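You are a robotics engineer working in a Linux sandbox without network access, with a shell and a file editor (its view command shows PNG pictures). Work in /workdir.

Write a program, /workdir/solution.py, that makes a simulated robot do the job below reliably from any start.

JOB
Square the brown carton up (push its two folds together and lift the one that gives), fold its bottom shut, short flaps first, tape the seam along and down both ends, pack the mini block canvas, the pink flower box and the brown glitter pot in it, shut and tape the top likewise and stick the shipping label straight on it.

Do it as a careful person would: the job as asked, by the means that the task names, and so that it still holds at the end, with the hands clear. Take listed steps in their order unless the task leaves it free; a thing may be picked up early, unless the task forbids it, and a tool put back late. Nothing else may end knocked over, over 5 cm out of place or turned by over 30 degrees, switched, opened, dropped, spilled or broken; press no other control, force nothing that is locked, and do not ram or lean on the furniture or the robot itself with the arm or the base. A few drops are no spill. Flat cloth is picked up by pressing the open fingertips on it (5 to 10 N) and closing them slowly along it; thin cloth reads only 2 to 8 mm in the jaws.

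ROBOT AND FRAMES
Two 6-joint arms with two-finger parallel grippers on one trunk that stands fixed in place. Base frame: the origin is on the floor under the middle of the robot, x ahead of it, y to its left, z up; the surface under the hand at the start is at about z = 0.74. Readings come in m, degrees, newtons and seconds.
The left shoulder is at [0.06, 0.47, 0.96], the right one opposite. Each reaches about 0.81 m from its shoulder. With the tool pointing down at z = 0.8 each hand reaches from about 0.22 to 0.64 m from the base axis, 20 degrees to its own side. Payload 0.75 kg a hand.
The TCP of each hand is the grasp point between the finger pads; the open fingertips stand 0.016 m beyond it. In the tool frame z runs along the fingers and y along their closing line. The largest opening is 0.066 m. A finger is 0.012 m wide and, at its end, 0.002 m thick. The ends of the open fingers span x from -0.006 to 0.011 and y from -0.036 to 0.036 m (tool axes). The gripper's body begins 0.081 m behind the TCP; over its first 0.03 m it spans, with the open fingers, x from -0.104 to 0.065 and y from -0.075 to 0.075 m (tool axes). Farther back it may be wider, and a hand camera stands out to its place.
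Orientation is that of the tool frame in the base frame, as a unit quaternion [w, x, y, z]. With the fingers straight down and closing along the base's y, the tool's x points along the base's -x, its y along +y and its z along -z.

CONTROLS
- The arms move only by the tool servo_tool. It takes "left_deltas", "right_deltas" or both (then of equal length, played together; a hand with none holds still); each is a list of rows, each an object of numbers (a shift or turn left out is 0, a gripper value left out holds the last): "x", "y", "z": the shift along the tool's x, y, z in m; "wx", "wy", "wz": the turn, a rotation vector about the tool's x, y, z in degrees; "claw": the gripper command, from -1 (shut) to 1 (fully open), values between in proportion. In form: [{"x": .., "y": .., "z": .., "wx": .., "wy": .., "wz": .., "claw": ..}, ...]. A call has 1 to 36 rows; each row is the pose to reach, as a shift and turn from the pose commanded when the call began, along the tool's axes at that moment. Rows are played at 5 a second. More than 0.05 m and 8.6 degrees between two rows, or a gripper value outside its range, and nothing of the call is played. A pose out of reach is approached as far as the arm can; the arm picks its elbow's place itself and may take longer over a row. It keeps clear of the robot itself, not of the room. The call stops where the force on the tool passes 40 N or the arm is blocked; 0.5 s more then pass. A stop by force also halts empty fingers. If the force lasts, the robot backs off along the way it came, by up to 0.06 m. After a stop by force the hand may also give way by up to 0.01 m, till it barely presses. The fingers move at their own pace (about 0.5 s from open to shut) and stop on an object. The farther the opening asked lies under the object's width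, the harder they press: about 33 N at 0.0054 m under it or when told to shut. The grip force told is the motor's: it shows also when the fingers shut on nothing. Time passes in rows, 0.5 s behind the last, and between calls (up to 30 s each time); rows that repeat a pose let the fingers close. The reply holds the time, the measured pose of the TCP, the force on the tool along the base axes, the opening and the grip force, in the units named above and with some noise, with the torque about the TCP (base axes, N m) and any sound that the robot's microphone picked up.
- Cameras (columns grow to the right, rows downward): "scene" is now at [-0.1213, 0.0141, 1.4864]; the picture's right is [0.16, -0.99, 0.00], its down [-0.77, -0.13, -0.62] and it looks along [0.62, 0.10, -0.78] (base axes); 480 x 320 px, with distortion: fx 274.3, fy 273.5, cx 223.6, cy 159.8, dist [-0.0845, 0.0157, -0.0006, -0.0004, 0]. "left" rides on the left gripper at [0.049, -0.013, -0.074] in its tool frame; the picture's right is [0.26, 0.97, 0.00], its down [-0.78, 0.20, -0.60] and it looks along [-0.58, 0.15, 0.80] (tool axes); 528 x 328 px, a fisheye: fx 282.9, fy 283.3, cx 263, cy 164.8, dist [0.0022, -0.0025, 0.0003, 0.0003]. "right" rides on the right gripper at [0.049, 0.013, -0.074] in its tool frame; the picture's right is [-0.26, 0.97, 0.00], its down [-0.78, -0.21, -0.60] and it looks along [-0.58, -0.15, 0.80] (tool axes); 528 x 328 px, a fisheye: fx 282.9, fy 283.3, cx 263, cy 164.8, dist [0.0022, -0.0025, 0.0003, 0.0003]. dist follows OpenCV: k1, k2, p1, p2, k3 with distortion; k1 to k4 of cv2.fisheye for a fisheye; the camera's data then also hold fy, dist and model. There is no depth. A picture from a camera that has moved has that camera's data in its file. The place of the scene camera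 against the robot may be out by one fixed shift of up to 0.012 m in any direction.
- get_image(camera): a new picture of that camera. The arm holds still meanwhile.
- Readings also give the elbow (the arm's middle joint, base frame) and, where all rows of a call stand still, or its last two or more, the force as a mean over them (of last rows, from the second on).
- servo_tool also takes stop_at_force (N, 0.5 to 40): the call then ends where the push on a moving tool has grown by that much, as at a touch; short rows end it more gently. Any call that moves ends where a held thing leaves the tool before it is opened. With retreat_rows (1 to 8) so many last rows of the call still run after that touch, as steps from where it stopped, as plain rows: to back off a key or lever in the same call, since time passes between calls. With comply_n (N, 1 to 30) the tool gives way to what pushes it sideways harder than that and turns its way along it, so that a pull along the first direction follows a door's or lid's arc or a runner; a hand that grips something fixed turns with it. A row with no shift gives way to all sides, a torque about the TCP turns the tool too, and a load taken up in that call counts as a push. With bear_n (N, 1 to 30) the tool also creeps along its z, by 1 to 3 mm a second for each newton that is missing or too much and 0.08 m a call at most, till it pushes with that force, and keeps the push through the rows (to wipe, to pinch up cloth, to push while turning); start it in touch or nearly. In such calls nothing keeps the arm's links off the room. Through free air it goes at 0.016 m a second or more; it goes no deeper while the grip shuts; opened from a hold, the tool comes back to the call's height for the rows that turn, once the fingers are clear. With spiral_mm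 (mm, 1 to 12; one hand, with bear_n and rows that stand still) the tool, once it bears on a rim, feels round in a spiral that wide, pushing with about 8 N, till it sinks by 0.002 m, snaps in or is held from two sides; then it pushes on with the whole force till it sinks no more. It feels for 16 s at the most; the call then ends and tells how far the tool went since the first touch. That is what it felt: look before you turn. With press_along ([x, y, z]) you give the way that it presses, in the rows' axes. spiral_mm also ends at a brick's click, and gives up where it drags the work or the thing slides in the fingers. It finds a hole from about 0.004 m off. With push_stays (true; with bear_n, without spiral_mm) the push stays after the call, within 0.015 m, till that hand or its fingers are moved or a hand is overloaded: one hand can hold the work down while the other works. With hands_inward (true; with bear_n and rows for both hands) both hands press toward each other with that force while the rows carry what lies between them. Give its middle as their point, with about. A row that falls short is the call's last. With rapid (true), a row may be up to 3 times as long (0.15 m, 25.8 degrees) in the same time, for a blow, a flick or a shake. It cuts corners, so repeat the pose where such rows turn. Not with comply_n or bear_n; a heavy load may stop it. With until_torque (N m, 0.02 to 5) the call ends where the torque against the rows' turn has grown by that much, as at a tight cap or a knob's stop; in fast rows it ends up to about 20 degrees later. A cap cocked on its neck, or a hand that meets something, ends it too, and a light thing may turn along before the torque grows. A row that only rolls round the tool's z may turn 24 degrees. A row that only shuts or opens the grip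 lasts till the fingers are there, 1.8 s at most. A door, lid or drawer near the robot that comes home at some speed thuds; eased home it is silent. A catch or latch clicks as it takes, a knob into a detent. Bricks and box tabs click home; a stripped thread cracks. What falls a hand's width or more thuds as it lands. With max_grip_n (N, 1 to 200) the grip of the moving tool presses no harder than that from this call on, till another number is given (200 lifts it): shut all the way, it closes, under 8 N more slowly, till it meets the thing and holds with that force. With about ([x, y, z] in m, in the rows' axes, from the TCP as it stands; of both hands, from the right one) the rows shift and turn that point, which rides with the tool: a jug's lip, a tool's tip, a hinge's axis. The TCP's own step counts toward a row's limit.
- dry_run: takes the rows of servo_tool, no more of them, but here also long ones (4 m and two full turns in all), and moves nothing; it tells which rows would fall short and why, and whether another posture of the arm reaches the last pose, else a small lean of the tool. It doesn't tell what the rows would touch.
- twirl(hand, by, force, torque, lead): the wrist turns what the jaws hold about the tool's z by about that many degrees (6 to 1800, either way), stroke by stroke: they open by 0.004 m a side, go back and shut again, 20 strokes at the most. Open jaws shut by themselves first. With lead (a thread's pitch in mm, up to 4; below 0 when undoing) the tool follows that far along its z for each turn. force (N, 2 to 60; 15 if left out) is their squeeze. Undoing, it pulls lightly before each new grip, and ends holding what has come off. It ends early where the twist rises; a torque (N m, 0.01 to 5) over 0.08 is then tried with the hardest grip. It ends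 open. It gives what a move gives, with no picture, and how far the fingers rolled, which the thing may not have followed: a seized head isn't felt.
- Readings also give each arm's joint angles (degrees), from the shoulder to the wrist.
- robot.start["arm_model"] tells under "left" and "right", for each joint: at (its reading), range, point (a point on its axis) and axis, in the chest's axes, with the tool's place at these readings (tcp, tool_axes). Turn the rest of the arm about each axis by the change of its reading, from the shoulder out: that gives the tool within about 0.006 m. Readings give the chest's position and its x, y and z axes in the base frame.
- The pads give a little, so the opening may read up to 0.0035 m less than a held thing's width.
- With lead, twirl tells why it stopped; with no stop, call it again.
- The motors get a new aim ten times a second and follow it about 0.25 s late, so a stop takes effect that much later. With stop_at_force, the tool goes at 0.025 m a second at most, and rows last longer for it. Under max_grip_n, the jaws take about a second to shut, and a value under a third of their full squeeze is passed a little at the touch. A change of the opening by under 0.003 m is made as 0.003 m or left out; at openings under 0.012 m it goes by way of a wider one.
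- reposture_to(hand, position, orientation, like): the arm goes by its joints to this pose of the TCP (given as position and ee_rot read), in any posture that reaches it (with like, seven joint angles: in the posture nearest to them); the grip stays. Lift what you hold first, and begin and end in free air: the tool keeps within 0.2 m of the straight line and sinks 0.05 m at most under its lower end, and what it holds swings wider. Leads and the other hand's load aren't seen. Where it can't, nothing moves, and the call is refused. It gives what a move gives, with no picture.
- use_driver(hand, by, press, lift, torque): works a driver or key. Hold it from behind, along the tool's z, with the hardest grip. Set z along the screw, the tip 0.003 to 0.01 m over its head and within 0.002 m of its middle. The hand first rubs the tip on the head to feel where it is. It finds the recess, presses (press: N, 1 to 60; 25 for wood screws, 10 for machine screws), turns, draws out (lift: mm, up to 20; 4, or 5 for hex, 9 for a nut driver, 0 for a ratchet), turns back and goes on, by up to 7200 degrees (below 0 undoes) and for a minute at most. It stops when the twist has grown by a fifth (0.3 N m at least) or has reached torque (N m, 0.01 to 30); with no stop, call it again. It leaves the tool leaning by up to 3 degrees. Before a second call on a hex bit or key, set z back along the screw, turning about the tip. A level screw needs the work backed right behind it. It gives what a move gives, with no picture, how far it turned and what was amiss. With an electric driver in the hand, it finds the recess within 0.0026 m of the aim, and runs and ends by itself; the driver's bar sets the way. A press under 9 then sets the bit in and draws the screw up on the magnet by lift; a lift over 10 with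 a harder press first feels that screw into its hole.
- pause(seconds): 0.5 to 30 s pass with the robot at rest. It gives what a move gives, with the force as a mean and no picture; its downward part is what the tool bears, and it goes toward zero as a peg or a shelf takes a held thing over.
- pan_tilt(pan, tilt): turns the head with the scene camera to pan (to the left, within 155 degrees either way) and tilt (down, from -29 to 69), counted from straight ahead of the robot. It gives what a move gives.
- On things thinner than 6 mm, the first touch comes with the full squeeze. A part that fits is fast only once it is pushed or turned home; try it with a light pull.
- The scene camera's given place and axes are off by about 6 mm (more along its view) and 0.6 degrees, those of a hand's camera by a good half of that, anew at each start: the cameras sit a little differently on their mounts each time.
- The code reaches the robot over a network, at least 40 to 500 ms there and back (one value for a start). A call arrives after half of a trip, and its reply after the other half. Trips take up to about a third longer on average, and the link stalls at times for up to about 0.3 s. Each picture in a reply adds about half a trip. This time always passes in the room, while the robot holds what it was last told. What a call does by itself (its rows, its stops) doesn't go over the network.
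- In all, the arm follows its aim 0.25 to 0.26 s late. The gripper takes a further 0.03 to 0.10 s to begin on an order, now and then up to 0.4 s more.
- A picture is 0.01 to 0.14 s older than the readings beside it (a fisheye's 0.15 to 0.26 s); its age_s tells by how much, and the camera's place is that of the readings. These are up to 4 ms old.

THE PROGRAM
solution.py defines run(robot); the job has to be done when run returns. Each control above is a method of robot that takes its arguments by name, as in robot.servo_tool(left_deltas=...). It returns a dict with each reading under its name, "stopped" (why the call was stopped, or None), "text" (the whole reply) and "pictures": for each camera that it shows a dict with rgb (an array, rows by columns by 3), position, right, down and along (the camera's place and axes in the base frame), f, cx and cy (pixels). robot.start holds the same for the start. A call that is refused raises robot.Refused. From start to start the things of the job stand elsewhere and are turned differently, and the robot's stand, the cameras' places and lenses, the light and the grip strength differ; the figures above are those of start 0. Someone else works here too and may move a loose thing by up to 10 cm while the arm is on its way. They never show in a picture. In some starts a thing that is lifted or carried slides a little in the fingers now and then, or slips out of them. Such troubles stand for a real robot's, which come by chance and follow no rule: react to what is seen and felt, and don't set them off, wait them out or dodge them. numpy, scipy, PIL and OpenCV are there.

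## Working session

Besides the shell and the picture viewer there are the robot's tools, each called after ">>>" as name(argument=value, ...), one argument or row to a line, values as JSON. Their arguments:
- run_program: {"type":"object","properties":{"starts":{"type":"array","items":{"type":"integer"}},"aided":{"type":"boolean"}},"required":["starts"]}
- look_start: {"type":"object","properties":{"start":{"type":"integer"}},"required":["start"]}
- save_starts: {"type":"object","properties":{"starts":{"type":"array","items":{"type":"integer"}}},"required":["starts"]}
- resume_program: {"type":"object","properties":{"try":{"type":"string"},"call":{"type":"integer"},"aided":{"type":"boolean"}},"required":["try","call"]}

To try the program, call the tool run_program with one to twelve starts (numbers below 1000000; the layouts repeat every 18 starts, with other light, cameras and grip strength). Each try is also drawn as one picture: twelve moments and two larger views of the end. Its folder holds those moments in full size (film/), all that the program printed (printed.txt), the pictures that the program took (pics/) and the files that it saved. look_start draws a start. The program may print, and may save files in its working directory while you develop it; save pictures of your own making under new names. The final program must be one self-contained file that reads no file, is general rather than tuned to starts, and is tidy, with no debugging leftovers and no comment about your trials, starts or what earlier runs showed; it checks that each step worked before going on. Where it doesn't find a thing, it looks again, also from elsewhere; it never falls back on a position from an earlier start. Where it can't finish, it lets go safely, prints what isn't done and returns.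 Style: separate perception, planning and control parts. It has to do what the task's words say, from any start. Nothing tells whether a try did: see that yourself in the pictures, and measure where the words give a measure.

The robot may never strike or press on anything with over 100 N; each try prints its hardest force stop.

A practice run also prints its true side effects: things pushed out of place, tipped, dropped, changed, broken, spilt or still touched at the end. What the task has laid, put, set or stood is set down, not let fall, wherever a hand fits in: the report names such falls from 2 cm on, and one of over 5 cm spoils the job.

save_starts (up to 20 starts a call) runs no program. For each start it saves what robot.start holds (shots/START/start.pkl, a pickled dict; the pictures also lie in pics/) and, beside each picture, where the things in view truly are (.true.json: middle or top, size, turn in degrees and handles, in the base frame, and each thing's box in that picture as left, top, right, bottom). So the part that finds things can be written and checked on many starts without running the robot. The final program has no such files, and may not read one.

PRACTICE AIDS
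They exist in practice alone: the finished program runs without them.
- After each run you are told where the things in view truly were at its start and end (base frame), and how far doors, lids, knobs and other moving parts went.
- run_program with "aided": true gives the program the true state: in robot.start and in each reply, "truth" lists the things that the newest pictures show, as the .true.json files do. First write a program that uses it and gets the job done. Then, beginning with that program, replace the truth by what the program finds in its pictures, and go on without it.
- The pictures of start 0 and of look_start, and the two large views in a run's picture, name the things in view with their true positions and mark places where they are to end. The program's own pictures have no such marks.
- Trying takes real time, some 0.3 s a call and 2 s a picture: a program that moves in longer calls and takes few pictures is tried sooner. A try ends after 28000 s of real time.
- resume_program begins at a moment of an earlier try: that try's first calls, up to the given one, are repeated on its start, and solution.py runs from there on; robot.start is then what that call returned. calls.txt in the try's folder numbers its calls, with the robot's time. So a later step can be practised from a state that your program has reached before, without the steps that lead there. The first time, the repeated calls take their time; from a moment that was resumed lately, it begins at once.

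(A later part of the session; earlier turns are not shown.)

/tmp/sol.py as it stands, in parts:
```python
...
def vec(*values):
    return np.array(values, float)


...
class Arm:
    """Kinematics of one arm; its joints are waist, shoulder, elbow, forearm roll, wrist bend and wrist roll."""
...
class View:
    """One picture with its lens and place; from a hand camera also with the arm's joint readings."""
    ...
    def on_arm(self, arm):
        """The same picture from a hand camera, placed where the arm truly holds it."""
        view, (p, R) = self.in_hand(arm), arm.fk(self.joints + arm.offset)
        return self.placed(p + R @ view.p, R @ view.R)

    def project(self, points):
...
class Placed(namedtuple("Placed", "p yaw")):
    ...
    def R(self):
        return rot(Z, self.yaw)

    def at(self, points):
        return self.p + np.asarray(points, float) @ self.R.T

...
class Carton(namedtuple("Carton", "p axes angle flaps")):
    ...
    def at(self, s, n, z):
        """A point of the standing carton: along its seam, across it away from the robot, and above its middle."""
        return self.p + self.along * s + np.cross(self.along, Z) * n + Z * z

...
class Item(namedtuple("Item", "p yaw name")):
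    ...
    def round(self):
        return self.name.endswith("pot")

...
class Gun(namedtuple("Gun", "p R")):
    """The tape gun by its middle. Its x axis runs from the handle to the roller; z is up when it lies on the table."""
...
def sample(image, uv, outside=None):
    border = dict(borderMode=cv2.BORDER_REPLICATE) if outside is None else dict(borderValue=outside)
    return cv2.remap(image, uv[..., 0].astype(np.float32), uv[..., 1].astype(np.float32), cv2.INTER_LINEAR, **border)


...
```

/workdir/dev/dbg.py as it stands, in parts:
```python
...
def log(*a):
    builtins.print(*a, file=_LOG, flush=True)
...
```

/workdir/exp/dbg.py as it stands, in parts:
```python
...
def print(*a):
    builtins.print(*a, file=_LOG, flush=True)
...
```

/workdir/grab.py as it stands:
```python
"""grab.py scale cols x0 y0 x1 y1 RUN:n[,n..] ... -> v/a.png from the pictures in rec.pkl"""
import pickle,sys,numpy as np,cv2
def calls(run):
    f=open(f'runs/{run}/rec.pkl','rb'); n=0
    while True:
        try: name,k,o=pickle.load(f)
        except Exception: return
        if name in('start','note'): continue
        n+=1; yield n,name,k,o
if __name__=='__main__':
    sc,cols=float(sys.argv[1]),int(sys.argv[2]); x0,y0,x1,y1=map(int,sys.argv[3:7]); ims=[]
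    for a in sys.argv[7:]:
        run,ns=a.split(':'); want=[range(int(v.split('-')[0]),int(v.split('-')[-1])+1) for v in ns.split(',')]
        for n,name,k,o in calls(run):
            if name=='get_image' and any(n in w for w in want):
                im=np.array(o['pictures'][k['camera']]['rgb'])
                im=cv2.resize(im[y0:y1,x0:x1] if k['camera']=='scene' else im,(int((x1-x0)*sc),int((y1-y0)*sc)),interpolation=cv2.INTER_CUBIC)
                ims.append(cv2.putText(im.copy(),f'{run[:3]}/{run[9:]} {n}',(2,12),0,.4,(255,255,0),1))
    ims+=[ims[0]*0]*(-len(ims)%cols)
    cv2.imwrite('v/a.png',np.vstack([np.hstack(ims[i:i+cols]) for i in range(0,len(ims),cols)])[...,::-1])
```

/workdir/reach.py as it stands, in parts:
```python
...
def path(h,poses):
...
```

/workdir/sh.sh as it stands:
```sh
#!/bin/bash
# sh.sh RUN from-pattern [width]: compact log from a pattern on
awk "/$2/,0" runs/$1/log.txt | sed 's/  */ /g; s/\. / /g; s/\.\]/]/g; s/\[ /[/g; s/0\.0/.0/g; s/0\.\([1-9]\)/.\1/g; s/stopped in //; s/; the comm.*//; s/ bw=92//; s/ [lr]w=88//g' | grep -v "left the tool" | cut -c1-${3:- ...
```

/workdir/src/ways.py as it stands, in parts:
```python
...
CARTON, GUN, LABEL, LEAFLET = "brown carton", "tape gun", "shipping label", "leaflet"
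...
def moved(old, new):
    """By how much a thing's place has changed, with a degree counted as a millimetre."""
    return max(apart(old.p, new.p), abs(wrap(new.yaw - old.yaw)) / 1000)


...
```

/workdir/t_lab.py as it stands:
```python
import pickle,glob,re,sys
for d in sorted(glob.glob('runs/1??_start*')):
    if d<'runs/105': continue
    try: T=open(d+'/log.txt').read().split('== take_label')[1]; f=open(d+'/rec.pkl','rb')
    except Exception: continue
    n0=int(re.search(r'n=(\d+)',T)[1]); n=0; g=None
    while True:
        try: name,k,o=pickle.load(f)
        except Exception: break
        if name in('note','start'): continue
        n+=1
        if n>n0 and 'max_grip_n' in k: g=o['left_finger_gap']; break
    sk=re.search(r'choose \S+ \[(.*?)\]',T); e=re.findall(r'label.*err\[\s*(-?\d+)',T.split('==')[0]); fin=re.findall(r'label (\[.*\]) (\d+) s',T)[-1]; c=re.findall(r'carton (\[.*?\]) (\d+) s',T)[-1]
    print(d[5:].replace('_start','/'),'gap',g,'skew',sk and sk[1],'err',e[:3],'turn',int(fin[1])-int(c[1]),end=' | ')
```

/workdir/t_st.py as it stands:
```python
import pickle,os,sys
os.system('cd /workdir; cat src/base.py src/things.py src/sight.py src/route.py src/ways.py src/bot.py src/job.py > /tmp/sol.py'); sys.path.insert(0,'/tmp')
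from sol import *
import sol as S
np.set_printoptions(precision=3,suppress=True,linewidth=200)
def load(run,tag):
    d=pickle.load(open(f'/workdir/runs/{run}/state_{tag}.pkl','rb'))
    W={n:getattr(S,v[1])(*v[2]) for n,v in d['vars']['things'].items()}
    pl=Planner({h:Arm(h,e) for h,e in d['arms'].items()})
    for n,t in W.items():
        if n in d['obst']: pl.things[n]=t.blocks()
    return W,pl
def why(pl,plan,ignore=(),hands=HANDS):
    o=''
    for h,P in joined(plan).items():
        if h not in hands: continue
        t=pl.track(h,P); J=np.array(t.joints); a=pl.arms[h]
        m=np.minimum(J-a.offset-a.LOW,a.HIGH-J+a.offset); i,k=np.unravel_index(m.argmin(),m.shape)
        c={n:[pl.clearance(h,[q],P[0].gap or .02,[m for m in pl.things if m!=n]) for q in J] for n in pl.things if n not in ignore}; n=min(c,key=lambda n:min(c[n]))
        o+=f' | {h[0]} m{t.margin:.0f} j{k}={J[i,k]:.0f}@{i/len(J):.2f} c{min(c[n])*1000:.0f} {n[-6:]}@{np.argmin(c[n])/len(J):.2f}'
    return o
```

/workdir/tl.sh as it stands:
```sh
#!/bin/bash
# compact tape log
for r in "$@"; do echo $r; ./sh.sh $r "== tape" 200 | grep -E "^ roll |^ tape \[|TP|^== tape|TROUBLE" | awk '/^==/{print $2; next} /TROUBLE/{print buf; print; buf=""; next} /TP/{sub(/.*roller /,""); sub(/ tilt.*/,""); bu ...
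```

>>> run_program(
  starts=[35,26,19,18,20,21],
  aided=true,
)

```text
start 35: the program ran to its end; ended at 1183 s after 629 calls; force stops 0; side effects: none; picture: runs/113_start35/film.png
truly, at the start (base frame, m): brown carton middle [0.435, -0.09, 0.742], turned -90.0 degrees; mini block canvas middle [0.448, 0.184, 0.757], turned 164.0 degrees; brown carton inside top [0.385, -0.09, 0.823], turned -90.0 degrees; pink flower box middle [0.35, 0.2, 0.757], turned -94.0 degrees; brown glitter pot middle [0.315, 0.11, 0.76], turned 0.0 degrees; shipping label middle [0.545, 0.175, 0.815], turned -90.0 degrees; brown carton left bottom flap middle [0.343, -0.06, 0.748], turned to 0.0 degrees (shut 90.0, open 0.0); brown carton front bottom flap middle [0.339, -0.09, 0.742], turned to 0.0 degrees (shut 90.0, open 0.0); brown carton left wall middle [0.435, -0.06, 0.748], turned to 2.0 degrees (shut 90.0, open 0.0); label feeder middle [0.571, 0.175, 0.777], turned -90.0 degrees; brown carton back bottom flap middle [0.339, -0.25, 0.751], turned to 0.0 degrees (shut 90.0, open 0.0); brown carton back wall middle [0.435, -0.25, 0.751], turned to 178.0 degrees (shut 90.0, open 0.0); brown carton left top flap middle [0.527, -0.06, 0.748], turned to 0.0 degrees (shut 90.0, open 0.0); brown carton front top flap middle [0.531, -0.09, 0.742], turned to 0.0 degrees (shut 90.0, open 0.0); brown carton back top flap middle [0.531, -0.25, 0.751], turned to 0.0 degrees (shut 90.0, open 0.0)
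truly, at the end (base frame, m): brown carton middle [0.468, -0.158, 0.797], turned -69.0 degrees; shipping label middle [0.362, -0.198, 0.855], turned -158.0 degrees; red tape gun middle [0.46, -0.512, 0.769], turned 10.0 degrees; brown carton right top flap middle [0.417, -0.258, 0.846], turned to 94.2 degrees (shut 90.0, open 0.0); brown carton right wall middle [0.434, -0.295, 0.797], turned to 87.6 degrees (shut 90.0, open 0.0); brown carton back top flap middle [0.356, -0.209, 0.853], turned to 90.3 degrees (shut 90.0, open 0.0); brown carton back wall middle [0.318, -0.223, 0.797], turned to 92.4 degrees (shut 90.0, open 0.0); label feeder middle [0.571, 0.175, 0.777], turned -90.0 degrees; brown carton front top flap middle [0.43, -0.173, 0.853], turned to 90.4 degrees (shut 90.0, open 0.0); brown carton left top flap middle [0.369, -0.124, 0.846], turned to 95.0 degrees (shut 90.0, open 0.0); brown carton left wall middle [0.352, -0.087, 0.797], turned to 87.6 degrees (shut 90.0, open 0.0)
truly, parts that move: brown carton left bottom flap turns from 90 (shut) to 0 (open) degrees: 0 at the start, 0 to 161.7 on the way, 89.8 at the end; brown carton front bottom flap turns from 90 (shut) to 0 (open) degrees: 0 at the start, -0.5 to 90.5 on the way, 90.1 at the end; brown carton left wall turns from 90 (shut) to 0 (open) degrees: 2 at the start, 2 to 135 on the way, 87.6 at the end; brown carton back bottom flap turns from 90 (shut) to 0 (open) degrees: 0 at the start, -1.5 to 90.5 on the way, 90.1 at the end; brown carton back wall turns from 90 (shut) to 0 (open) degrees: 178 at the start, 45 to 178 on the way, 92.4 at the end; brown carton left top flap turns from 90 (shut) to 0 (open) degrees: 0 at the start, 0 to 163.7 on the way, 95 at the end; brown carton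 front top flap turns from 90 (shut) to 0 (open) degrees: 0 at the start, -2.4 to 90.4 on the way, 90.4 at the end; brown carton back top flap turns from 90 (shut) to 0 (open) degrees: 0 at the start, -1.9 to 90.4 on the way, 90.3 at the end

start 26: the program ran to its end; ended at 1733 s after 998 calls; force stops 2, the hardest at 40 N; side effects: none; picture: runs/113_start26/film.png
truly, at the start (base frame, m): brown carton middle [0.398, -0.131, 0.742], turned -56.0 degrees; mini block canvas middle [0.378, 0.075, 0.757], turned 105.0 degrees; brown carton inside top [0.357, -0.159, 0.823], turned -56.0 degrees; pink flower box middle [0.366, 0.199, 0.757], turned 122.0 degrees; brown glitter pot middle [0.486, 0.058, 0.76], turned -24.0 degrees; shipping label middle [0.595, 0.144, 0.815], turned -64.0 degrees; brown carton left bottom flap middle [0.305, -0.158, 0.748], turned to 0.0 degrees (shut 90.0, open 0.0); brown carton front bottom flap middle [0.318, -0.185, 0.742], turned to 0.0 degrees (shut 90.0, open 0.0); brown carton left wall middle [0.382, -0.106, 0.748], turned to 2.0 degrees (shut 90.0, open 0.0); brown carton back bottom flap middle [0.407, -0.318, 0.751], turned to 0.0 degrees (shut 90.0, open 0.0); brown carton back wall middle [0.487, -0.264, 0.751], turned to 178.0 degrees (shut 90.0, open 0.0); brown carton left top flap middle [0.458, -0.055, 0.748], turned to 0.0 degrees (shut 90.0, open 0.0); brown carton front top flap middle [0.478, -0.078, 0.742], turned to 0.0 degrees (shut 90.0, open 0.0); brown carton back top flap middle [0.567, -0.211, 0.751], turned to 0.0 degrees (shut 90.0, open 0.0); red tape gun middle [0.478, -0.475, 0.769], turned 7.0 degrees; carton leaflet middle [0.77, -0.189, 0.873], turned -90.0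 degrees
truly, at the end (base frame, m): brown carton middle [0.472, -0.155, 0.797], turned -70.0 degrees; shipping label middle [0.36, -0.189, 0.855], turned -162.0 degrees; red tape gun middle [0.475, -0.479, 0.769], turned 4.0 degrees; brown carton right top flap middle [0.419, -0.253, 0.846], turned to 93.9 degrees (shut 90.0, open 0.0); brown carton right wall middle [0.433, -0.29, 0.797], turned to 87.8 degrees (shut 90.0, open 0.0); brown carton back top flap middle [0.358, -0.202, 0.853], turned to 90.3 degrees (shut 90.0, open 0.0); brown carton back wall middle [0.32, -0.215, 0.797], turned to 92.2 degrees (shut 90.0, open 0.0); brown carton front top flap middle [0.434, -0.168, 0.853], turned to 90.4 degrees (shut 90.0, open 0.0); label feeder middle [0.618, 0.155, 0.777], turned -64.0 degrees; brown carton left top flap middle [0.373, -0.117, 0.844], turned to 97.7 degrees (shut 90.0, open 0.0); brown carton left wall middle [0.358, -0.08, 0.797], turned to 87.8 degrees (shut 90.0, open 0.0)
truly, parts that move: brown carton left bottom flap turns from 90 (shut) to 0 (open) degrees: 0 at the start, 0 to 170.8 on the way, 89.8 at the end; brown carton front bottom flap turns from 90 (shut) to 0 (open) degrees: 0 at the start, 0 to 90.6 on the way, 90 at the end; brown carton left wall turns from 90 (shut) to 0 (open) degrees: 2 at the start, 2 to 135 on the way, 87.8 at the end; brown carton back bottom flap turns from 90 (shut) to 0 (open) degrees: 0 at the start, -0.4 to 90.5 on the way, 90 at the end; brown carton back wall turns from 90 (shut) to 0 (open) degrees: 178 at the start, 45 to 178 on the way, 92.2 at the end; brown carton left top flap turns from 90 (shut) to 0 (open) degrees: 0 at the start, 0 to 168.7 on the way, 97.7 at the end; brown carton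 front top flap turns from 90 (shut) to 0 (open) degrees: 0 at the start, -2.3 to 90.5 on the way, 90.4 at the end; brown carton back top flap turns from 90 (shut) to 0 (open) degrees: 0 at the start, -1.8 to 90.4 on the way, 90.3 at the end
trouble: the tape is not all on
trouble: the tape is not all on
trouble: a hand was stopped (stopped in row 9 (right hand): the force

start 19: the program ran to its end; ended at 1263 s after 688 calls; force stops 0; side effects: none; picture: runs/113_start19/film.png
truly, at the start (base frame, m): brown carton middle [0.413, -0.122, 0.742], turned -94.0 degrees; mini block canvas middle [0.299, 0.066, 0.757], turned -100.0 degrees; brown carton inside top [0.363, -0.119, 0.823], turned -94.0 degrees; pink flower box middle [0.326, 0.215, 0.757], turned 162.0 degrees; brown glitter pot middle [0.41, 0.093, 0.76], turned -63.0 degrees; shipping label middle [0.556, 0.092, 0.815], turned -69.0 degrees; brown carton left bottom flap middle [0.323, -0.086, 0.748], turned to 0.0 degrees (shut 90.0, open 0.0); brown carton front bottom flap middle [0.317, -0.116, 0.742], turned to 0.0 degrees (shut 90.0, open 0.0); brown carton left wall middle [0.415, -0.092, 0.748], turned to 2.0 degrees (shut 90.0, open 0.0); brown carton back bottom flap middle [0.306, -0.275, 0.751], turned to 0.0 degrees (shut 90.0, open 0.0); brown carton back wall middle [0.402, -0.282, 0.751], turned to 178.0 degrees (shut 90.0, open 0.0); brown carton left top flap middle [0.507, -0.099, 0.748], turned to 0.0 degrees (shut 90.0, open 0.0); label feeder middle [0.58, 0.102, 0.777], turned -69.0 degrees; brown carton front top flap middle [0.509, -0.129, 0.742], turned to 0.0 degrees (shut 90.0, open 0.0); brown carton back top flap middle [0.498, -0.289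, 0.751], turned to 0.0 degrees (shut 90.0, open 0.0); carton leaflet middle [0.666, -0.206, 0.873], turned -90.0 degrees
truly, at the end (base frame, m): brown carton middle [0.46, -0.171, 0.797], turned -68.0 degrees; shipping label middle [0.351, -0.211, 0.855], turned -160.0 degrees; red tape gun middle [0.409, -0.531, 0.769], turned 11.0 degrees; brown carton right top flap middle [0.411, -0.271, 0.844], turned to 96.6 degrees (shut 90.0, open 0.0); brown carton right wall middle [0.427, -0.308, 0.797], turned to 87.6 degrees (shut 90.0, open 0.0); brown carton back top flap middle [0.348, -0.223, 0.853], turned to 90.4 degrees (shut 90.0, open 0.0); brown carton back wall middle [0.311, -0.238, 0.797], turned to 92.4 degrees (shut 90.0, open 0.0); brown carton front top flap middle [0.422, -0.186, 0.853], turned to 90.4 degrees (shut 90.0, open 0.0); brown carton left top flap middle [0.36, -0.138, 0.846], turned to 94.1 degrees (shut 90.0, open 0.0); label feeder middle [0.58, 0.102, 0.777], turned -69.0 degrees
truly, parts that move: brown carton left bottom flap turns from 90 (shut) to 0 (open) degrees: 0 at the start, 0 to 165.4 on the way, 89.7 at the end; brown carton front bottom flap turns from 90 (shut) to 0 (open) degrees: 0 at the start, -0.5 to 90.5 on the way, 90 at the end; brown carton left wall turns from 90 (shut) to 0 (open) degrees: 2 at the start, 2 to 135 on the way, 87.6 at the end; brown carton back bottom flap turns from 90 (shut) to 0 (open) degrees: 0 at the start, -1.2 to 90.4 on the way, 90 at the end; brown carton back wall turns from 90 (shut) to 0 (open) degrees: 178 at the start, 45 to 178 on the way, 92.4 at the end; brown carton left top flap turns from 90 (shut) to 0 (open) degrees: 0 at the start, 0 to 163.3 on the way, 94.1 at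 the end; brown carton front top flap turns from 90 (shut) to 0 (open) degrees: 0 at the start, -0.5 to 90.4 on the way, 90.4 at the end; brown carton back top flap turns from 90 (shut) to 0 (open) degrees: 0 at the start, -1.8 to 90.5 on the way, 90.4 at the end

start 18: the program ran to its end; ended at 1311 s after 658 calls; force stops 0; side effects: none; picture: runs/113_start18/film.png
truly, at the start (base frame, m): brown carton middle [0.422, -0.118, 0.742], turned -86.0 degrees; mini block canvas middle [0.333, 0.07, 0.757], turned -72.0 degrees; brown carton inside top [0.373, -0.122, 0.823], turned -86.0 degrees; pink flower box middle [0.364, 0.203, 0.757], turned -141.0 degrees; brown glitter pot middle [0.497, 0.037, 0.76], turned -92.0 degrees; shipping label middle [0.49, 0.184, 0.815], turned -94.0 degrees; label feeder middle [0.516, 0.182, 0.777], turned -94.0 degrees; brown carton back bottom flap middle [0.339, -0.285, 0.751], turned to 0.0 degrees (shut 90.0, open 0.0); brown carton back wall middle [0.435, -0.278, 0.751], turned to 178.0 degrees (shut 90.0, open 0.0); brown carton front bottom flap middle [0.326, -0.125, 0.742], turned to 0.0 degrees (shut 90.0, open 0.0); brown carton left bottom flap middle [0.328, -0.095, 0.748], turned to 0.0 degrees (shut 90.0, open 0.0); brown carton left wall middle [0.42, -0.088, 0.748], turned to 2.0 degrees (shut 90.0, open 0.0); brown carton back top flap middle [0.531, -0.27, 0.751], turned to 0.0 degrees (shut 90.0, open 0.0); brown carton front top flap middle [0.518, -0.111, 0.742], turned to 0.0 degrees (shut 90.0, open 0.0); brown carton left top flap middle [0.512, -0.081, 0.748], turned to 0.0 degrees (shut 90.0, open 0.0); carton leaflet middle [0.728, -0.132, 0.873], turned -94.0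 degrees
truly, at the end (base frame, m): brown carton middle [0.463, -0.171, 0.797], turned -67.0 degrees; shipping label middle [0.354, -0.214, 0.855], turned -156.0 degrees; brown carton right top flap middle [0.416, -0.272, 0.844], turned to 96.9 degrees (shut 90.0, open 0.0); brown carton right wall middle [0.432, -0.309, 0.797], turned to 87.6 degrees (shut 90.0, open 0.0); brown carton back top flap middle [0.353, -0.225, 0.853], turned to 90.4 degrees (shut 90.0, open 0.0); label feeder middle [0.516, 0.182, 0.777], turned -94.0 degrees; brown carton back wall middle [0.315, -0.24, 0.797], turned to 92.4 degrees (shut 90.0, open 0.0); red tape gun middle [0.534, -0.468, 0.769], turned -7.0 degrees; brown carton front top flap middle [0.426, -0.187, 0.853], turned to 90.4 degrees (shut 90.0, open 0.0); brown carton left top flap middle [0.363, -0.139, 0.844], turned to 97.4 degrees (shut 90.0, open 0.0)
truly, parts that move: brown carton back bottom flap turns from 90 (shut) to 0 (open) degrees: 0 at the start, -1.2 to 90.5 on the way, 90.1 at the end; brown carton back wall turns from 90 (shut) to 0 (open) degrees: 178 at the start, 45 to 178 on the way, 92.4 at the end; brown carton front bottom flap turns from 90 (shut) to 0 (open) degrees: 0 at the start, -0.5 to 90.5 on the way, 90.1 at the end; brown carton left bottom flap turns from 90 (shut) to 0 (open) degrees: 0 at the start, 0 to 169.8 on the way, 89.7 at the end; brown carton left wall turns from 90 (shut) to 0 (open) degrees: 2 at the start, 2 to 135 on the way, 87.6 at the end; brown carton back top flap turns from 90 (shut) to 0 (open) degrees: 0 at the start, -1.8 to 90.5 on the way, 90.4 at the end; brown carton front top flap turns from 90 (shut) to 0 (open) degrees: 0 at the start, -0.5 to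 90.5 on the way, 90.4 at the end; brown carton left top flap turns from 90 (shut) to 0 (open) degrees: 0 at the start, 0 to 166.3 on the way, 97.4 at the end

start 20: the program ran to its end; ended at 1203 s after 636 calls; force stops 0; side effects: none; picture: runs/113_start20/film.png
truly, at the start (base frame, m): brown carton middle [0.442, -0.074, 0.742], turned -91.0 degrees; mini block canvas middle [0.443, 0.181, 0.757], turned -56.0 degrees; brown carton inside top [0.392, -0.073, 0.823], turned -91.0 degrees; pink flower box middle [0.431, 0.28, 0.757], turned 92.0 degrees; brown glitter pot middle [0.542, 0.116, 0.76], turned 159.0 degrees; shipping label middle [0.549, 0.256, 0.815], turned -94.0 degrees; brown carton front bottom flap middle [0.346, -0.072, 0.742], turned to 0.0 degrees (shut 90.0, open 0.0); brown carton left bottom flap middle [0.35, -0.042, 0.748], turned to 0.0 degrees (shut 90.0, open 0.0); brown carton back bottom flap middle [0.342, -0.232, 0.751], turned to 0.0 degrees (shut 90.0, open 0.0); brown carton left wall middle [0.442, -0.044, 0.748], turned to 2.0 degrees (shut 90.0, open 0.0); brown carton back wall middle [0.438, -0.234, 0.751], turned to 178.0 degrees (shut 90.0, open 0.0); label feeder middle [0.575, 0.254, 0.777], turned -94.0 degrees; brown carton left top flap middle [0.535, -0.046, 0.748], turned to 0.0 degrees (shut 90.0, open 0.0); brown carton front top flap middle [0.538, -0.076, 0.742], turned to 0.0 degrees (shut 90.0, open 0.0); brown carton back top flap middle [0.535, -0.236, 0.751], turned to 0.0 degrees (shut 90.0, open 0.0); carton leaflet middle [0.715, -0.061, 0.873], turned -95.0 degrees
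truly, at the end (base frame, m): brown carton middle [0.464, -0.169, 0.797], turned -68.0 degrees; shipping label middle [0.356, -0.212, 0.855], turned -159.0 degrees; brown carton right top flap middle [0.415, -0.27, 0.844], turned to 97.3 degrees (shut 90.0, open 0.0); brown carton right wall middle [0.432, -0.307, 0.797], turned to 87.6 degrees (shut 90.0, open 0.0); brown carton back top flap middle [0.353, -0.222, 0.853], turned to 90.4 degrees (shut 90.0, open 0.0); brown carton back wall middle [0.315, -0.237, 0.797], turned to 92.4 degrees (shut 90.0, open 0.0); red tape gun middle [0.537, -0.428, 0.769], turned 3.0 degrees; label feeder middle [0.575, 0.254, 0.777], turned -94.0 degrees; brown carton front top flap middle [0.426, -0.184, 0.853], turned to 90.5 degrees (shut 90.0, open 0.0); brown carton left top flap middle [0.364, -0.136, 0.843], turned to 98.7 degrees (shut 90.0, open 0.0)
truly, parts that move: brown carton front bottom flap turns from 90 (shut) to 0 (open) degrees: 0 at the start, -0.3 to 90.5 on the way, 90.1 at the end; brown carton left bottom flap turns from 90 (shut) to 0 (open) degrees: 0 at the start, 0 to 169.2 on the way, 89.8 at the end; brown carton back bottom flap turns from 90 (shut) to 0 (open) degrees: 0 at the start, -0.7 to 90.5 on the way, 90.1 at the end; brown carton left wall turns from 90 (shut) to 0 (open) degrees: 2 at the start, 2 to 135 on the way, 87.6 at the end; brown carton back wall turns from 90 (shut) to 0 (open) degrees: 178 at the start, 45 to 178 on the way, 92.4 at the end; brown carton left top flap turns from 90 (shut) to 0 (open) degrees: 0 at the start, 0 to 167.8 on the way, 98.7 at the end; brown carton front top flap turns from 90 (shut) to 0 (open) degrees: 0 at the start, -0.8 to 90.5 on the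 way, 90.5 at the end; brown carton back top flap turns from 90 (shut) to 0 (open) degrees: 0 at the start, -1.8 to 90.5 on the way, 90.4 at the end

start 21: the program ran to its end; ended at 1307 s after 652 calls; force stops 0; side effects: none; picture: runs/113_start21/film.png
truly, at the start (base frame, m): brown carton middle [0.385, -0.14, 0.742], turned -90.0 degrees; mini block canvas middle [0.3, 0.05, 0.757], turned -87.0 degrees; brown carton inside top [0.335, -0.14, 0.823], turned -90.0 degrees; pink flower box middle [0.321, 0.221, 0.757], turned 178.0 degrees; brown glitter pot middle [0.404, 0.107, 0.76], turned -8.0 degrees; shipping label middle [0.495, 0.125, 0.815], turned -90.0 degrees; brown carton left bottom flap middle [0.293, -0.11, 0.748], turned to 0.0 degrees (shut 90.0, open 0.0); brown carton front bottom flap middle [0.289, -0.14, 0.742], turned to 0.0 degrees (shut 90.0, open 0.0); brown carton left wall middle [0.385, -0.11, 0.748], turned to 2.0 degrees (shut 90.0, open 0.0); brown carton back bottom flap middle [0.289, -0.3, 0.751], turned to 0.0 degrees (shut 90.0, open 0.0); brown carton back wall middle [0.385, -0.3, 0.751], turned to 178.0 degrees (shut 90.0, open 0.0); brown carton left top flap middle [0.477, -0.11, 0.748], turned to 0.0 degrees (shut 90.0, open 0.0); brown carton front top flap middle [0.481, -0.14, 0.742], turned to 0.0 degrees (shut 90.0, open 0.0); brown carton back top flap middle [0.481, -0.3, 0.751], turned to 0.0 degrees (shut 90.0, open 0.0); label feeder middle [0.521, 0.125, 0.777], turned -90.0 degrees
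truly, at the end (base frame, m): brown carton middle [0.46, -0.168, 0.797], turned -68.0 degrees; shipping label middle [0.358, -0.212, 0.855], turned -158.0 degrees; red tape gun middle [0.415, -0.563, 0.769], turned 9.0 degrees; brown carton right top flap middle [0.411, -0.269, 0.844], turned to 97.7 degrees (shut 90.0, open 0.0); brown carton right wall middle [0.428, -0.305, 0.797], turned to 87.6 degrees (shut 90.0, open 0.0); brown carton back top flap middle [0.349, -0.22, 0.853], turned to 90.4 degrees (shut 90.0, open 0.0); brown carton back wall middle [0.311, -0.236, 0.797], turned to 92.4 degrees (shut 90.0, open 0.0); label feeder middle [0.521, 0.125, 0.777], turned -90.0 degrees; brown carton front top flap middle [0.423, -0.183, 0.853], turned to 90.4 degrees (shut 90.0, open 0.0); brown carton left top flap middle [0.36, -0.135, 0.845], turned to 95.9 degrees (shut 90.0, open 0.0)
truly, parts that move: brown carton left bottom flap turns from 90 (shut) to 0 (open) degrees: 0 at the start, 0 to 165.7 on the way, 89.7 at the end; brown carton front bottom flap turns from 90 (shut) to 0 (open) degrees: 0 at the start, 0 to 90.4 on the way, 90 at the end; brown carton left wall turns from 90 (shut) to 0 (open) degrees: 2 at the start, 2 to 135 on the way, 87.6 at the end; brown carton back bottom flap turns from 90 (shut) to 0 (open) degrees: 0 at the start, 0 to 90.4 on the way, 90 at the end; brown carton back wall turns from 90 (shut) to 0 (open) degrees: 178 at the start, 45 to 178 on the way, 92.4 at the end; brown carton left top flap turns from 90 (shut) to 0 (open) degrees: 0 at the start, 0 to 169.2 on the way, 95.9 at the end; brown carton front top flap turns from 90 (shut) to 0 (open) degrees: 0 at the start, -0.7 to 90.4 on the way, 90.4 at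 the end; brown carton back top flap turns from 90 (shut) to 0 (open) degrees: 0 at the start, -1.8 to 90.5 on the way, 90.4 at the end
```

```bash
cd /workdir; cp -r src old/src113; ./tl.sh 113_start26 | cut -c1-1000; grep -n "STOP" runs/113_start26/log.txt | grep -v "left the tool" | cut -c1-140; python3 t_lab.py | tr '|' '\n' | grep 113
```

```text
113_start26
tape
|-85 1 37|n7 d5[-70 8 36]|-132 -8 -51|-120 -3 -50|-115 -4 -50|-109 -4 -47|-107 -1 -39|-107 2 -43|-107 -1 -42|-106 -2 -39|-106 1 -43|-105 -1 -42|-104 -2 -40|-103 -2 -28 r|-103 -2 -15 r[-120 -2 -15]|-58 -0 14 rr|n2 d3[-51 -1 11]|24 -3 14 rr|n1 d4[26 -5 10]|91 -3 11 rr|n0 d4[92 -9 8]|144 -7 9 g1p0 r|119 -4 -10 g3p0 [130 -9 -21]|120 -3 -12 g12p4 r|117 -4 -15 g20p7 r|123 -2 -28 g25p12|125 -3 -39 g27p14 r|126 -3 -42 g27p15|125 -4 -48 g29p14 [131 -14 -56]|n-9 d-8[131 -14 -56]|137 12 -45 g27p14|125 8 -22 g27p14 r[131 -1 -30]|125 8 -21 g27p15|125 8 -20 g27p15|125 8 -29 g29p15|125 8 -36 g29p15|125 8 -41 g30p15 r|124 7 -51 g32p16 [130 -2 -59]|121 7 -49 g39p16|118 8 -47 g42p16|118 7 -46 g42p16 S[133 -7 -55]|-118 9 60 
 [67 65 64 65 62 63 64 66 65 66 66][68 63 37 35 32 31 29 29 25 0 0 -1][89 90 92 68 69 31 2 0 0 -1 -1 -1]

TROUBLE n=334 t=590 the tape is not all on
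|-83 3 39|n11 d10[-69 10 38]|-133 -13 -51|-120 -10 -50|-112 -7 -49|-109 -8 -46|-106 -6 -39|-106 -1 -43|-105 -5 -44|-102 -5 -40|-104 -2 -44|-104 -6 -44|-102 -6 -38|-101 -5 -27 r|-102 -5 -15 r[-120 -6 -14]|-61 -3 14 rr|n-0 d5[-56 -5 11]|24 -3 13 rr|n-1 d4[26 -7 10]|93 -3 11 rr|n0 d5[91 -7 10]|143 -5 9 g1p0 r|120 -3 -14 g1p0 r[130 -9 -27]|122 -2 -17 g6p3|121 -4 -21 g15p5|122 -3 -27 g20p8|122 -3 -37 g25p10|123 -3 -43 g29p12|123 -3 -54 g32p14 [132 -24 -61]|n-9 d-7[132 -24 -61]|136 10 -52 g32p14|122 9 -18 g32p14 [132 -13 -26]|125 10 -21 g34p16 r|123 8 -25 g37p16|124 8 -33 g40p18|124 8 -36 g40p18|124 8 -41 g40p18|124 8 -49 g40p18 [131 -16 -52]|118 8 -48 g51p18|114 8 -45 g56p18|115 8 -45 g56p18 S[133 -20 -51]|-119 8 60 
 [66 66 65 65 65 63 65 63 65 64 63][67 64 45 34 32 32 31 31 28 0 0 -1][88 91 92 71 74 18 1 1 0 0 0 0]

TROUBLE n=437 t=749 the tape is not all on
|-84 2 36|n9 d8[-71 9 35]|-133 -11 -52|-119 -8 -51|-115 -5 -50|-111 -6 -48|-109 -5 -41|-108 -1 -44|-108 -4 -43|-106 -5 -39|-106 -0 -43|-106 -2 -43|-106 -4 -40|-104 -4 -27 r|-105 -4 -16 r[-121 -2 -15]|-62 -2 14 rr|n0 d4[-55 -3 11]|22 -3 12 rr|n-1 d3[23 -6 11]|90 -2 10 rr|n1 d5[90 -9 9]|142 -5 8 g1p0 r|119 -4 -16 g3p0 r[131 -12 -30]|120 -4 -16 g10p4|118 -5 -20 g22p8|123 -3 -32 g23p12|124 -4 -40 g27p14 r|125 -4 -45 g29p15|125 -4 -50 g29p15 [131 -13 -58]|n-8 d-7[131 -13 -58]|136 11 -49 g27p15|125 8 -19 g27p15 r[131 -2 -26]|126 8 -20 g27p15|124 6 -24 g29p15|124 6 -36 g30p16|126 6 -39 g30p17|125 6 -43 g30p16 r|126 7 -51 g30p16 [129 -2 -55]|121 7 -50 g39p16|119 6 -48 g40p16|118 7 -47 g42p16 S[132 -6 -55]|-119 9 61 
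 [67 66 66 63 62 66 64 65 65 64 67][67 63 38 34 31 31 30 29 26 0 1 -1][88 89 92 70 69 21 0 0 0 0 0 0]
tape2
|-85 -0 36|n6 d4[-73 7 35]|-133 -9 -53|-117 -7 -53 r|-110 -5 -53|-106 -6 -51|-104 -4 -41|-103 -5 -30 r|-103 -5 -17 r[-122 -1 -13]|-59 0 12 rr|n3 d4[-50 -3 11]|25 -2 11 rrr|n-2 d2[31 -9 10]|92 -1 10 rr|n-2 d1[94 -9 9]|142 -3 8 g1p0 r|117 -1 -16 g3p0 r[131 -7 -27]|119 -2 -17 g13p5|120 -1 -21 g22p9|122 1 -29 g29p13|122 -0 -39 g34p15|124 -0 -46 g37p17|122 -0 -52 g40p18 [130 -25 -53]|n-15 d-11[130 -25 -53]|137 15 -51 g35p18|123 9 -19 g39p18 [131 -12 -19]|123 9 -19 g39p18|123 9 -20 g39p18|123 8 -27 g40p18|123 9 -34 g40p18|123 9 -42 g40p18|123 9 -49 g40p18 [131 -15 -49]|n-6 d-21[131 -15 -49]|136 24 -48 g37p18|125 20 -19 g35p18 r[131 -1 -17]|125 20 -19 g35p18|123 19 -22 g40p18|123 19 -29 g40p18 r|123 20 -36 g40p18|122 19 -46 g42p18 r|122 20 -49 g42p18 [132 -5 -51]|114 22 -47 g52p18|111 22 -45 g56p18 S[130 -5 -51]
TROUBLE n=857 t=1480 a hand was stopped (row 9 (right hand): the force on the tool passed its limit at 40 N (the readings are from after the stop)
|-85 -1 36|n-2 d-4[-73 7 38]|-133 -2 -52|-115 1 -51 r|-108 2 -51|-105 3 -48|-104 4 -40|-103 4 -28 r|-103 5 -17 r[-121 9 -12]|-57 7 11|n12 d4[-51 15 12]|26 -4 13 Srr[31 5 11]|n-2 d2[31 5 11]|91 -2 11 rr|n-7 d-5[96 2 9]|143 3 10 g1p0 r|119 5 -13 g5p0 [131 6 -32]|119 6 -15 g13p4 r|120 5 -18 g22p8|121 6 -28 g29p11 r|122 6 -37 g35p14|123 5 -45 g40p16|124 5 -53 g44p18 Sr[130 -6 -65]|n-2 d-11[130 -6 -65]|134 14 -53 g35p18|128 9 -17 g35p18 Sr[129 5 -25]|126 9 -15 g35p16|125 9 -18 g35p16|125 10 -25 g35p16|126 10 -32 g37p16 r|125 9 -40 g37p16|125 10 -49 g37p16 [131 5 -61]|119 11 -47 g46p16 Sr[132 1 -63]|-120 12 63 S[-105 14 52]
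 [66 65 64 64 64 64 64 62 62 61 62][59 58 43 33 32 31 30 30 28 26 25 23][86 87 81 55 48 45 43 41 43 27 0 1]
42:   !! call 128 STOP stopped in row 2 (left hand): the force on the tool passed its limit at 40 N (the readings are from after the 
447:   !! call 856 STOP stopped in row 9 (right hand): the force on the tool passed its limit at 40 N (the readings are from after the
449:   !! call 862 STOP short
 113/18 gap 0.0 skew -0.0 err ['-2', '-2', '-1'] turn 0 
 113/19 gap 0.0013 skew -22.5 err ['3', '3', '5'] turn -3 
 113/20 gap 0.0 skew -0.0 err ['5', '5', '5'] turn -1 
 113/21 gap 0.0002 skew -0.0 err ['1', '1', '2'] turn -1 
 113/26 gap 0.0003 skew -22.5 err ['-2', '-2', '-1'] turn -2 
 113/35 gap 0.0001 skew -0.0 err ['-6', '-6', '-5'] turn 0 
```

```bash
cd /workdir && cat > t_rt.py <<'E'
import re,glob,sys
for d in sorted(glob.glob('runs/1??_start*')):
    if d[5:8]<sys.argv[1]: continue
    o='';tag=''
    for l in open(d+'/log.txt'):
        if l.startswith('== tape'): tag=l.split()[1][4:] or '1'
        m=re.match(r'\s+roll \[\s*(\S+)\s+(\S+)\s+(\S+).*-> \[\s*(\S+)\s+(\S+)\s+(\S+?)\] \[.*?\](.*)',l)
        if m and float(m[3].rstrip(']'))==76 and float(m[1])>-.14: o+=f" {-float(m[4]):.0f},{-float(m[6]):.0f}"+m[7].replace('rip','r').replace('snap','S').replace(',','').replace(' ','')
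        if l.startswith('   tape ['):
            c=globals().get('c',0)+1
            if c%3==0: print(d[5:].replace('_start','/'),tag,o,'|',' '.join(l.strip()[6:-1].split()[5:10])); o=''
E
python3 t_rt.py 111
```

```text
111/22 1  125,53 118,52r 116,51 114,39 112,26r 111,14r 125,52 118,51r 116,51 112,38 111,27r 110,15r 127,53 117,52r 116,52 113,39 112,27r 111,15r | 50 50 50 42 -1
111/22 2  128,54 119,55r 117,54 114,41 112,28r 110,16r | 46 45 45 42 36
111/29 1  126,53 121,51r 118,51 115,36r 115,25 114,13r | 53 55 52 1 -2
111/29 2  127,54 120,54r 119,54 115,42 112,29r 111,16r | 45 42 44 37 38
111/8 1  138,52r 118,53 116,51 112,40 106,27r 105,15r | 68 70 68 67 1
111/8 2  137,55 114,54r 111,53 107,43 101,30r 101,18r | 44 42 42 40 34
112/19 1  125,54 119,53 116,53 115,39r 114,27r 113,14r | 48 49 47 17 0
112/19 2  128,52 116,53r 113,53 109,41 104,28r 103,15r | 40 38 37 35 32
112/23 1  125,52 120,53 117,53 116,38r 115,26r 115,14r | 74 75 75 3 -2
112/23 2  126,54 117,55r 116,55 113,43 110,31r 109,19 | 51 48 48 38 37
112/26 1  131,53 120,52 119,52 114,41 108,28r 105,16r | 41 -1 0 -1 2
112/26 1  130,52 118,52 116,52 111,40r 103,28 104,15r | 72 71 73 67 0
112/26 2  132,53 115,53r 115,53 107,43 102,29r 101,17r | 49 44 43 38 36
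112/27 1  126,52 115,52 113,51 108,38r 106,26 105,14r | 70 71 70 43 -2
112/27 2  128,52 114,53 110,53 101,40 98,28r 98,15r | 52 5 1 2 35
112/27 2  128,53 111,54 105,53 101,40 99,29r 99,17 | 50 5 -1 0 37
112/27 2  128,54 113,54r 108,54 101,41 99,28r 99,16r | 47 43 43 41 36
112/30 1  130,53 123,52r 122,52 118,38r 117,27 117,15r | 52 54 53 24 -1
112/30 2  136,54 121,54r 120,54 119,42r 117,30 117,17r | 48 48 46 45 38
112/35 1  125,52 118,51 117,51 116,40r 116,28r 116,16r | 58 60 60 49 0
113/18 1  125,50 123,50r 119,50 117,47 117,40 117,28r 117,15r | 62 61 60 10 -1
113/18 2  128,51 122,52r 117,52 116,47 115,41 115,28r 115,16r | 47 46 43 40 37
113/19 1  127,51 120,51r 118,51 112,46 107,38r 107,26 107,14r | 57 55 57 21 0
113/19 2  128,51 114,51r 109,51 104,49 101,41 101,27r 101,15r | 39 38 38 35 32
113/20 1  127,52 120,51r 117,50 112,47 110,40 109,29r 109,16r | 49 49 51 24 0
113/20 2  127,52 117,52r 112,52 110,50 106,42r 105,28 105,16r | 44 42 40 37 33
113/21 1  126,52 120,51r 118,50 113,47 111,40r 110,28 110,15r | 47 47 46 6 0
113/21 2  125,54 118,54r 115,53 111,51 108,43 107,30r 107,18r | 38 39 39 36 35
113/26 1  132,51 120,50 115,50 109,47 107,39 107,43 107,42 106,39 106,43 105,42 104,40 103,28r 103,15r | 31 2 0 0 -1
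113/26 1  133,51 120,50 112,49 109,46 106,39 106,43 105,44 102,40 104,44 104,44 102,38 101,27r 102,15r | 18 1 1 0 0
113/26 1  133,52 119,51 115,50 111,48 109,41 108,44 108,43 106,39 106,43 106,43 106,40 104,27r 105,16r | 21 0 0 0 0
113/26 2  133,53 117,53r 110,53 106,51 104,41 103,30r 103,17r 133,52 115,51r 108,51 105,48 104,40 103,28r 103,17r | 45 43 41 43 27
113/35 1  127,52 120,51 118,51 114,49r 110,41 110,27r 110,16r | 56 61 57 54 0
113/35 2  127,52 119,53r 115,52 112,49 107,43 104,30r 104,18r | 42 42 42 38 31
```

```bash
cd /workdir && sed -n 196,238p src/things.py; for r in 113_start26 112_start27 113_start18 113_start19; do grep -A1 "roll \[-0.122 -0.018" runs/$r/log.txt | grep TP | sed 's/  */ /g' | cut -c1-110; done; grep -n "roll \[-0.122 -0.018" -B12 runs/113_start26/log.txt | head -14 | sed 's/  */ /g'
```

```text
class Gun(namedtuple("Gun", "p R")):
    """The tape gun by its middle. Its x axis runs from the handle to the roller; z is up when it lies on the table."""
    LYING = TABLE + 0.029
    HANDLE = Block.spanning((-0.151, -0.029, -0.0145), (-0.023, -0.0078, 0.0135))
    HUB, ROLL = disc(vec(0.0365, 0.008, 0.0245), 0.038), cylinder(0.036, 0.007, 0.053, -0.025, 0.025)
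    ROLLER, GRIP, CENTRE = vec(0.14, -0.051, 0), vec(-0.04, -0.0184, -0.0085), vec(0.03, -0.005, 0)
    BLOCKS = (HANDLE, Block.spanning((-0.017, -0.025, -0.029), (0.089, 0.039, 0.026)),
              Block.spanning((0.004, -0.046, -0.029), (0.068, 0.06, 0.026)),
              Block.spanning((0.07, -0.064, -0.029), (0.153, -0.015, 0.026)))
    WEIGHT = 4.0
    LEAN = 35  # of the fingers on its handle, so that the handle's tail rests against the hand's camera
    colour = "red"

    @classmethod
    def lying(cls, p, yaw):
        return cls(at_height(p, cls.LYING), rot(Z, yaw))

    @property
    def yaw(self):
        return bearing(self.R[:, 0])

    def at(self, points):
        return self.p + points @ self.R.T

    def nudged(self, x):
        return Gun(self.p + vec(x[0], x[1], 0), rot(Z, x[2]) @ self.R)

    @classmethod
    def held(cls, slide=0.0, droop=0.0, turn=0.0, pry=0.0):
        """In the frame of the hand that holds it, after it has slid forwards, sunk with its nose, turned and pried the jaws."""
        R = rot(Z, pry) @ tool(0, cls.LEAN + droop).T @ rot(Z, turn)
        return cls(R @ (X * slide - cls.GRIP), R)

    def placed(self, p, R):
        return Gun(p + R @ self.p, R @ self.R)

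    def solids(self):
        """Its red parts."""
        return [self.at(corners(self.HANDLE)), self.at(self.HUB)]

    def blocks(self):
        return [block.placed(self.p, self.R) for block in self.BLOCKS]
```

```bash
cd /workdir && for r in 113_start26 112_start27 113_start18 113_start19; do ./sh.sh $r "== tape" 200 | grep -A1 "roll \[-.122 -.018" | grep TP  | cut -c1-80; echo; done; ./sh.sh 113_start26 "== tape" 130 | head -32
```

```text
== tape t=432 n=232
 see n=233 carton [.404 -.188] 112 s.82 err[-6 -6 -1] 0 tilt0 bBf=47 fBf=52 lBf=100 rBf=96
 see n=234 carton [.403 -.188] 112 s.82 err[-7 -6 -1] 0 tilt0 bBf=47 fBf=52 lBf=100 rBf=96
 see n=236 carton [.404 -.188] 112 s.74 err[-6 -6 -1] 1 tilt0 bBf=47 fBf=52 lBf=100 rBf=96
 see n=240 pe gun [.47 -.481] 7 s.68
 see n=242 pe gun* [.463 -.483] 6 s.57 err[-15 -8 0] -1
 gun slip [-0 0 1] 0 true lean 1 [8 6 -2]
 see n=250 carton [.404 -.188] 111 s.66 err[-3 -5 -1] 0 tilt0 bBf=90 fBf=90 lBf=99
 roll [-.085 .035 70 ] -> [-85 1 37] [-2 -3 -4] 
 gun slip [0 1 0] 0 true lean 3 [-4 -11 -5]
 roll steer -> [n7 d5] []
 TP box [407 -183 876] yaw111.5 up[-0 0] roller [-70 8 36] tilt72 |d|94 
 roll [-.15 -.053 76 0 0 -.003] -> [-149 -6 -49] [-1 1 2] 
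 roll [-.126 -.053 76 0 0 -.003] -> [-132 -8 -51] [-6 -9 -9] 
 roll [-.126 -.053 76 6 0 -.003] -> [-120 -3 -50] [0 -8 -3] 
 roll [-.126 -.053 76 7 0 -.003] -> [-115 -4 -50] [-3 -9 -5] 
 roll [-.123 -.048 76 7 1 -.003] -> [-109 -4 -47] [3 -9 -10] 
 roll [-.118 -.042 76 7 1.5 -.003] -> [-107 -1 -39] [8 -3 -6] 
 roll [-.118 -.053 76 7 0 -.003] -> [-107 2 -43] [3 -5 5] 
 roll [-.118 -.048 76 7 1 -.003] -> [-107 -1 -42] [5 -6 -10] 
 roll [-.118 -.042 76 7 1.5 -.003] -> [-106 -2 -39] [8 -3 -9] 
 roll [-.118 -.053 76 7 0 -.003] -> [-106 1 -43] [3 -5 4] 
 roll [-.118 -.048 76 7 1 -.003] -> [-105 -1 -42] [1 -8 -11] 
 roll [-.118 -.042 76 7 1.5 -.003] -> [-104 -2 -40] [6 -5 -13] 
 roll [-.118 -.03 76 6 1.5 -.003] -> [-103 -2 -28] [4 -3 -12] rip
 roll [-.118 -.018 76 6 1.5 -.003] -> [-103 -2 -15] [5 -2 -12] rip
 TP box [407 -181 876] yaw112.4 up[-0 0] roller [-120 -2 -15] tilt72 |d|95 
 roll [-.062 .012 68 2 -7 .004] -> [-58 -0 14] [-3 -6 3] rip, rip
 roll steer -> [n2 d3] []
 TP box [407 -181 876] yaw112.0 up[-0 0] roller [-51 -1 11] tilt69 |d|95 
 roll [.02 .012 60 2 -7 ] -> [24 -3 14] [-2 -10 1] rip, rip
 roll steer -> [n1 d4] []
```

```bash
cd /workdir && cat > /tmp/a.py <<'E'
import sys; sys.path.insert(0,'/workdir')
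from t_st import *
from grab import calls
ims=[]
for run in ('113_start18','113_start20'):
    st=pickle.load(open(f'runs/{run}/state_square.pkl','rb')); g=Gun(*st['vars']['things'][GUN][2]); acc=[]
    for n,name,k,o in calls(run):
        if name=='get_image' and k['camera']=='scene' and n>30:
            v=View(o['pictures']['scene'],None).moved(st['vars']['head'])
            gx,gy=np.meshgrid(np.arange(-.06,.17,.0005),np.arange(.07,-.09,-.0005)); P=g.at(np.dstack([gx,gy,gx*0-.026]))
            im=sample(np.array(v.rgb),v.project(P)).copy()
            for x in np.arange(-.05,.17,.025):
                for y in np.arange(-.075,.07,.025): cv2.circle(im,(int((x+.06)/.0005),int((.07-y)/.0005)),1+(abs(x)+abs(y)<1e-6)*2,(255,255,0),-1)
            ims.append(im); break
cv2.imwrite('/workdir/v/a.png',np.hstack(ims)[...,::-1])
E
python3 /tmp/a.py
```

```text
(no output)
```

View /workdir/v/a.png

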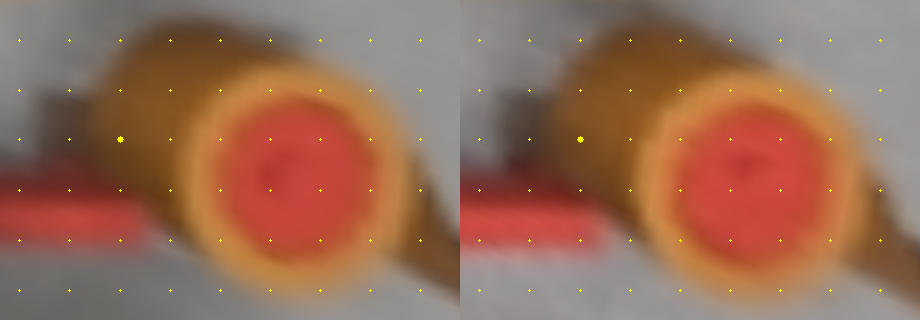

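```bash
cd /workdir && cat > /tmp/a.py <<'E'
import sys; sys.path.insert(0,'/workdir')
from t_st import *
from grab import calls
ims=[]
for run in ('113_start18','113_start20','113_start26'):
    st=pickle.load(open(f'runs/{run}/state_square.pkl','rb')); g=Gun(*st['vars']['things'][GUN][2]); now={}; c=[]
    for n,name,k,o in calls(run):
        now.update(o)
        if n>260: break
        if name=='get_image' and k['camera']=='right' and now['right_finger_gap']>.06:
            v=View(o['pictures']['right'],vec(*now['right_joint angles'])[[0,1,3,4,5,6]]).on_arm(Arm('right',st['arms']['right']))
            uv=v.project(g.at(np.array([(.1,-.05,0.)])))[0]
            if not(20<uv[0]<500 and 10<uv[1]<310) or (g.p-v.p)@v.R[:,2]<0: continue
            gx,gy=np.meshgrid(np.arange(-.06,.17,.0005),np.arange(.07,-.09,-.0005)); P=g.at(np.dstack([gx,gy,gx*0-.026]))
            im=sample(np.array(v.rgb),v.project(P),0).copy()
            for x in np.arange(-.05,.17,.025):
                for y in np.arange(-.075,.07,.025): cv2.circle(im,(int((x+.06)/.0005),int((.07-y)/.0005)),1+int(abs(x)+abs(y)<1e-6)*2,(255,255,0),-1)
            c.append((((v.p-g.p)@g.R)[1],n,im))
    c.sort(key=lambda x:x[0]); ims+=[x[2] for x in c[:2]]; print([(round(x[0],2),x[1]) for x in c])
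ims=ims[:4]; ims+=[ims[0]*0]*(-len(ims)%2)
cv2.imwrite('/workdir/v/a.png',np.vstack([np.hstack(ims[i:i+2]) for i in range(0,len(ims),2)])[...,::-1])
E
python3 /tmp/a.py
```

```text
[(np.float64(-0.01), 212), (np.float64(0.21), 21), (np.float64(0.3), 13), (np.float64(0.31), 19)]
[(np.float64(-0.01), 205), (np.float64(0.27), 13)]
[(np.float64(-0.0), 242), (np.float64(0.24), 21), (np.float64(0.35), 13)]
```

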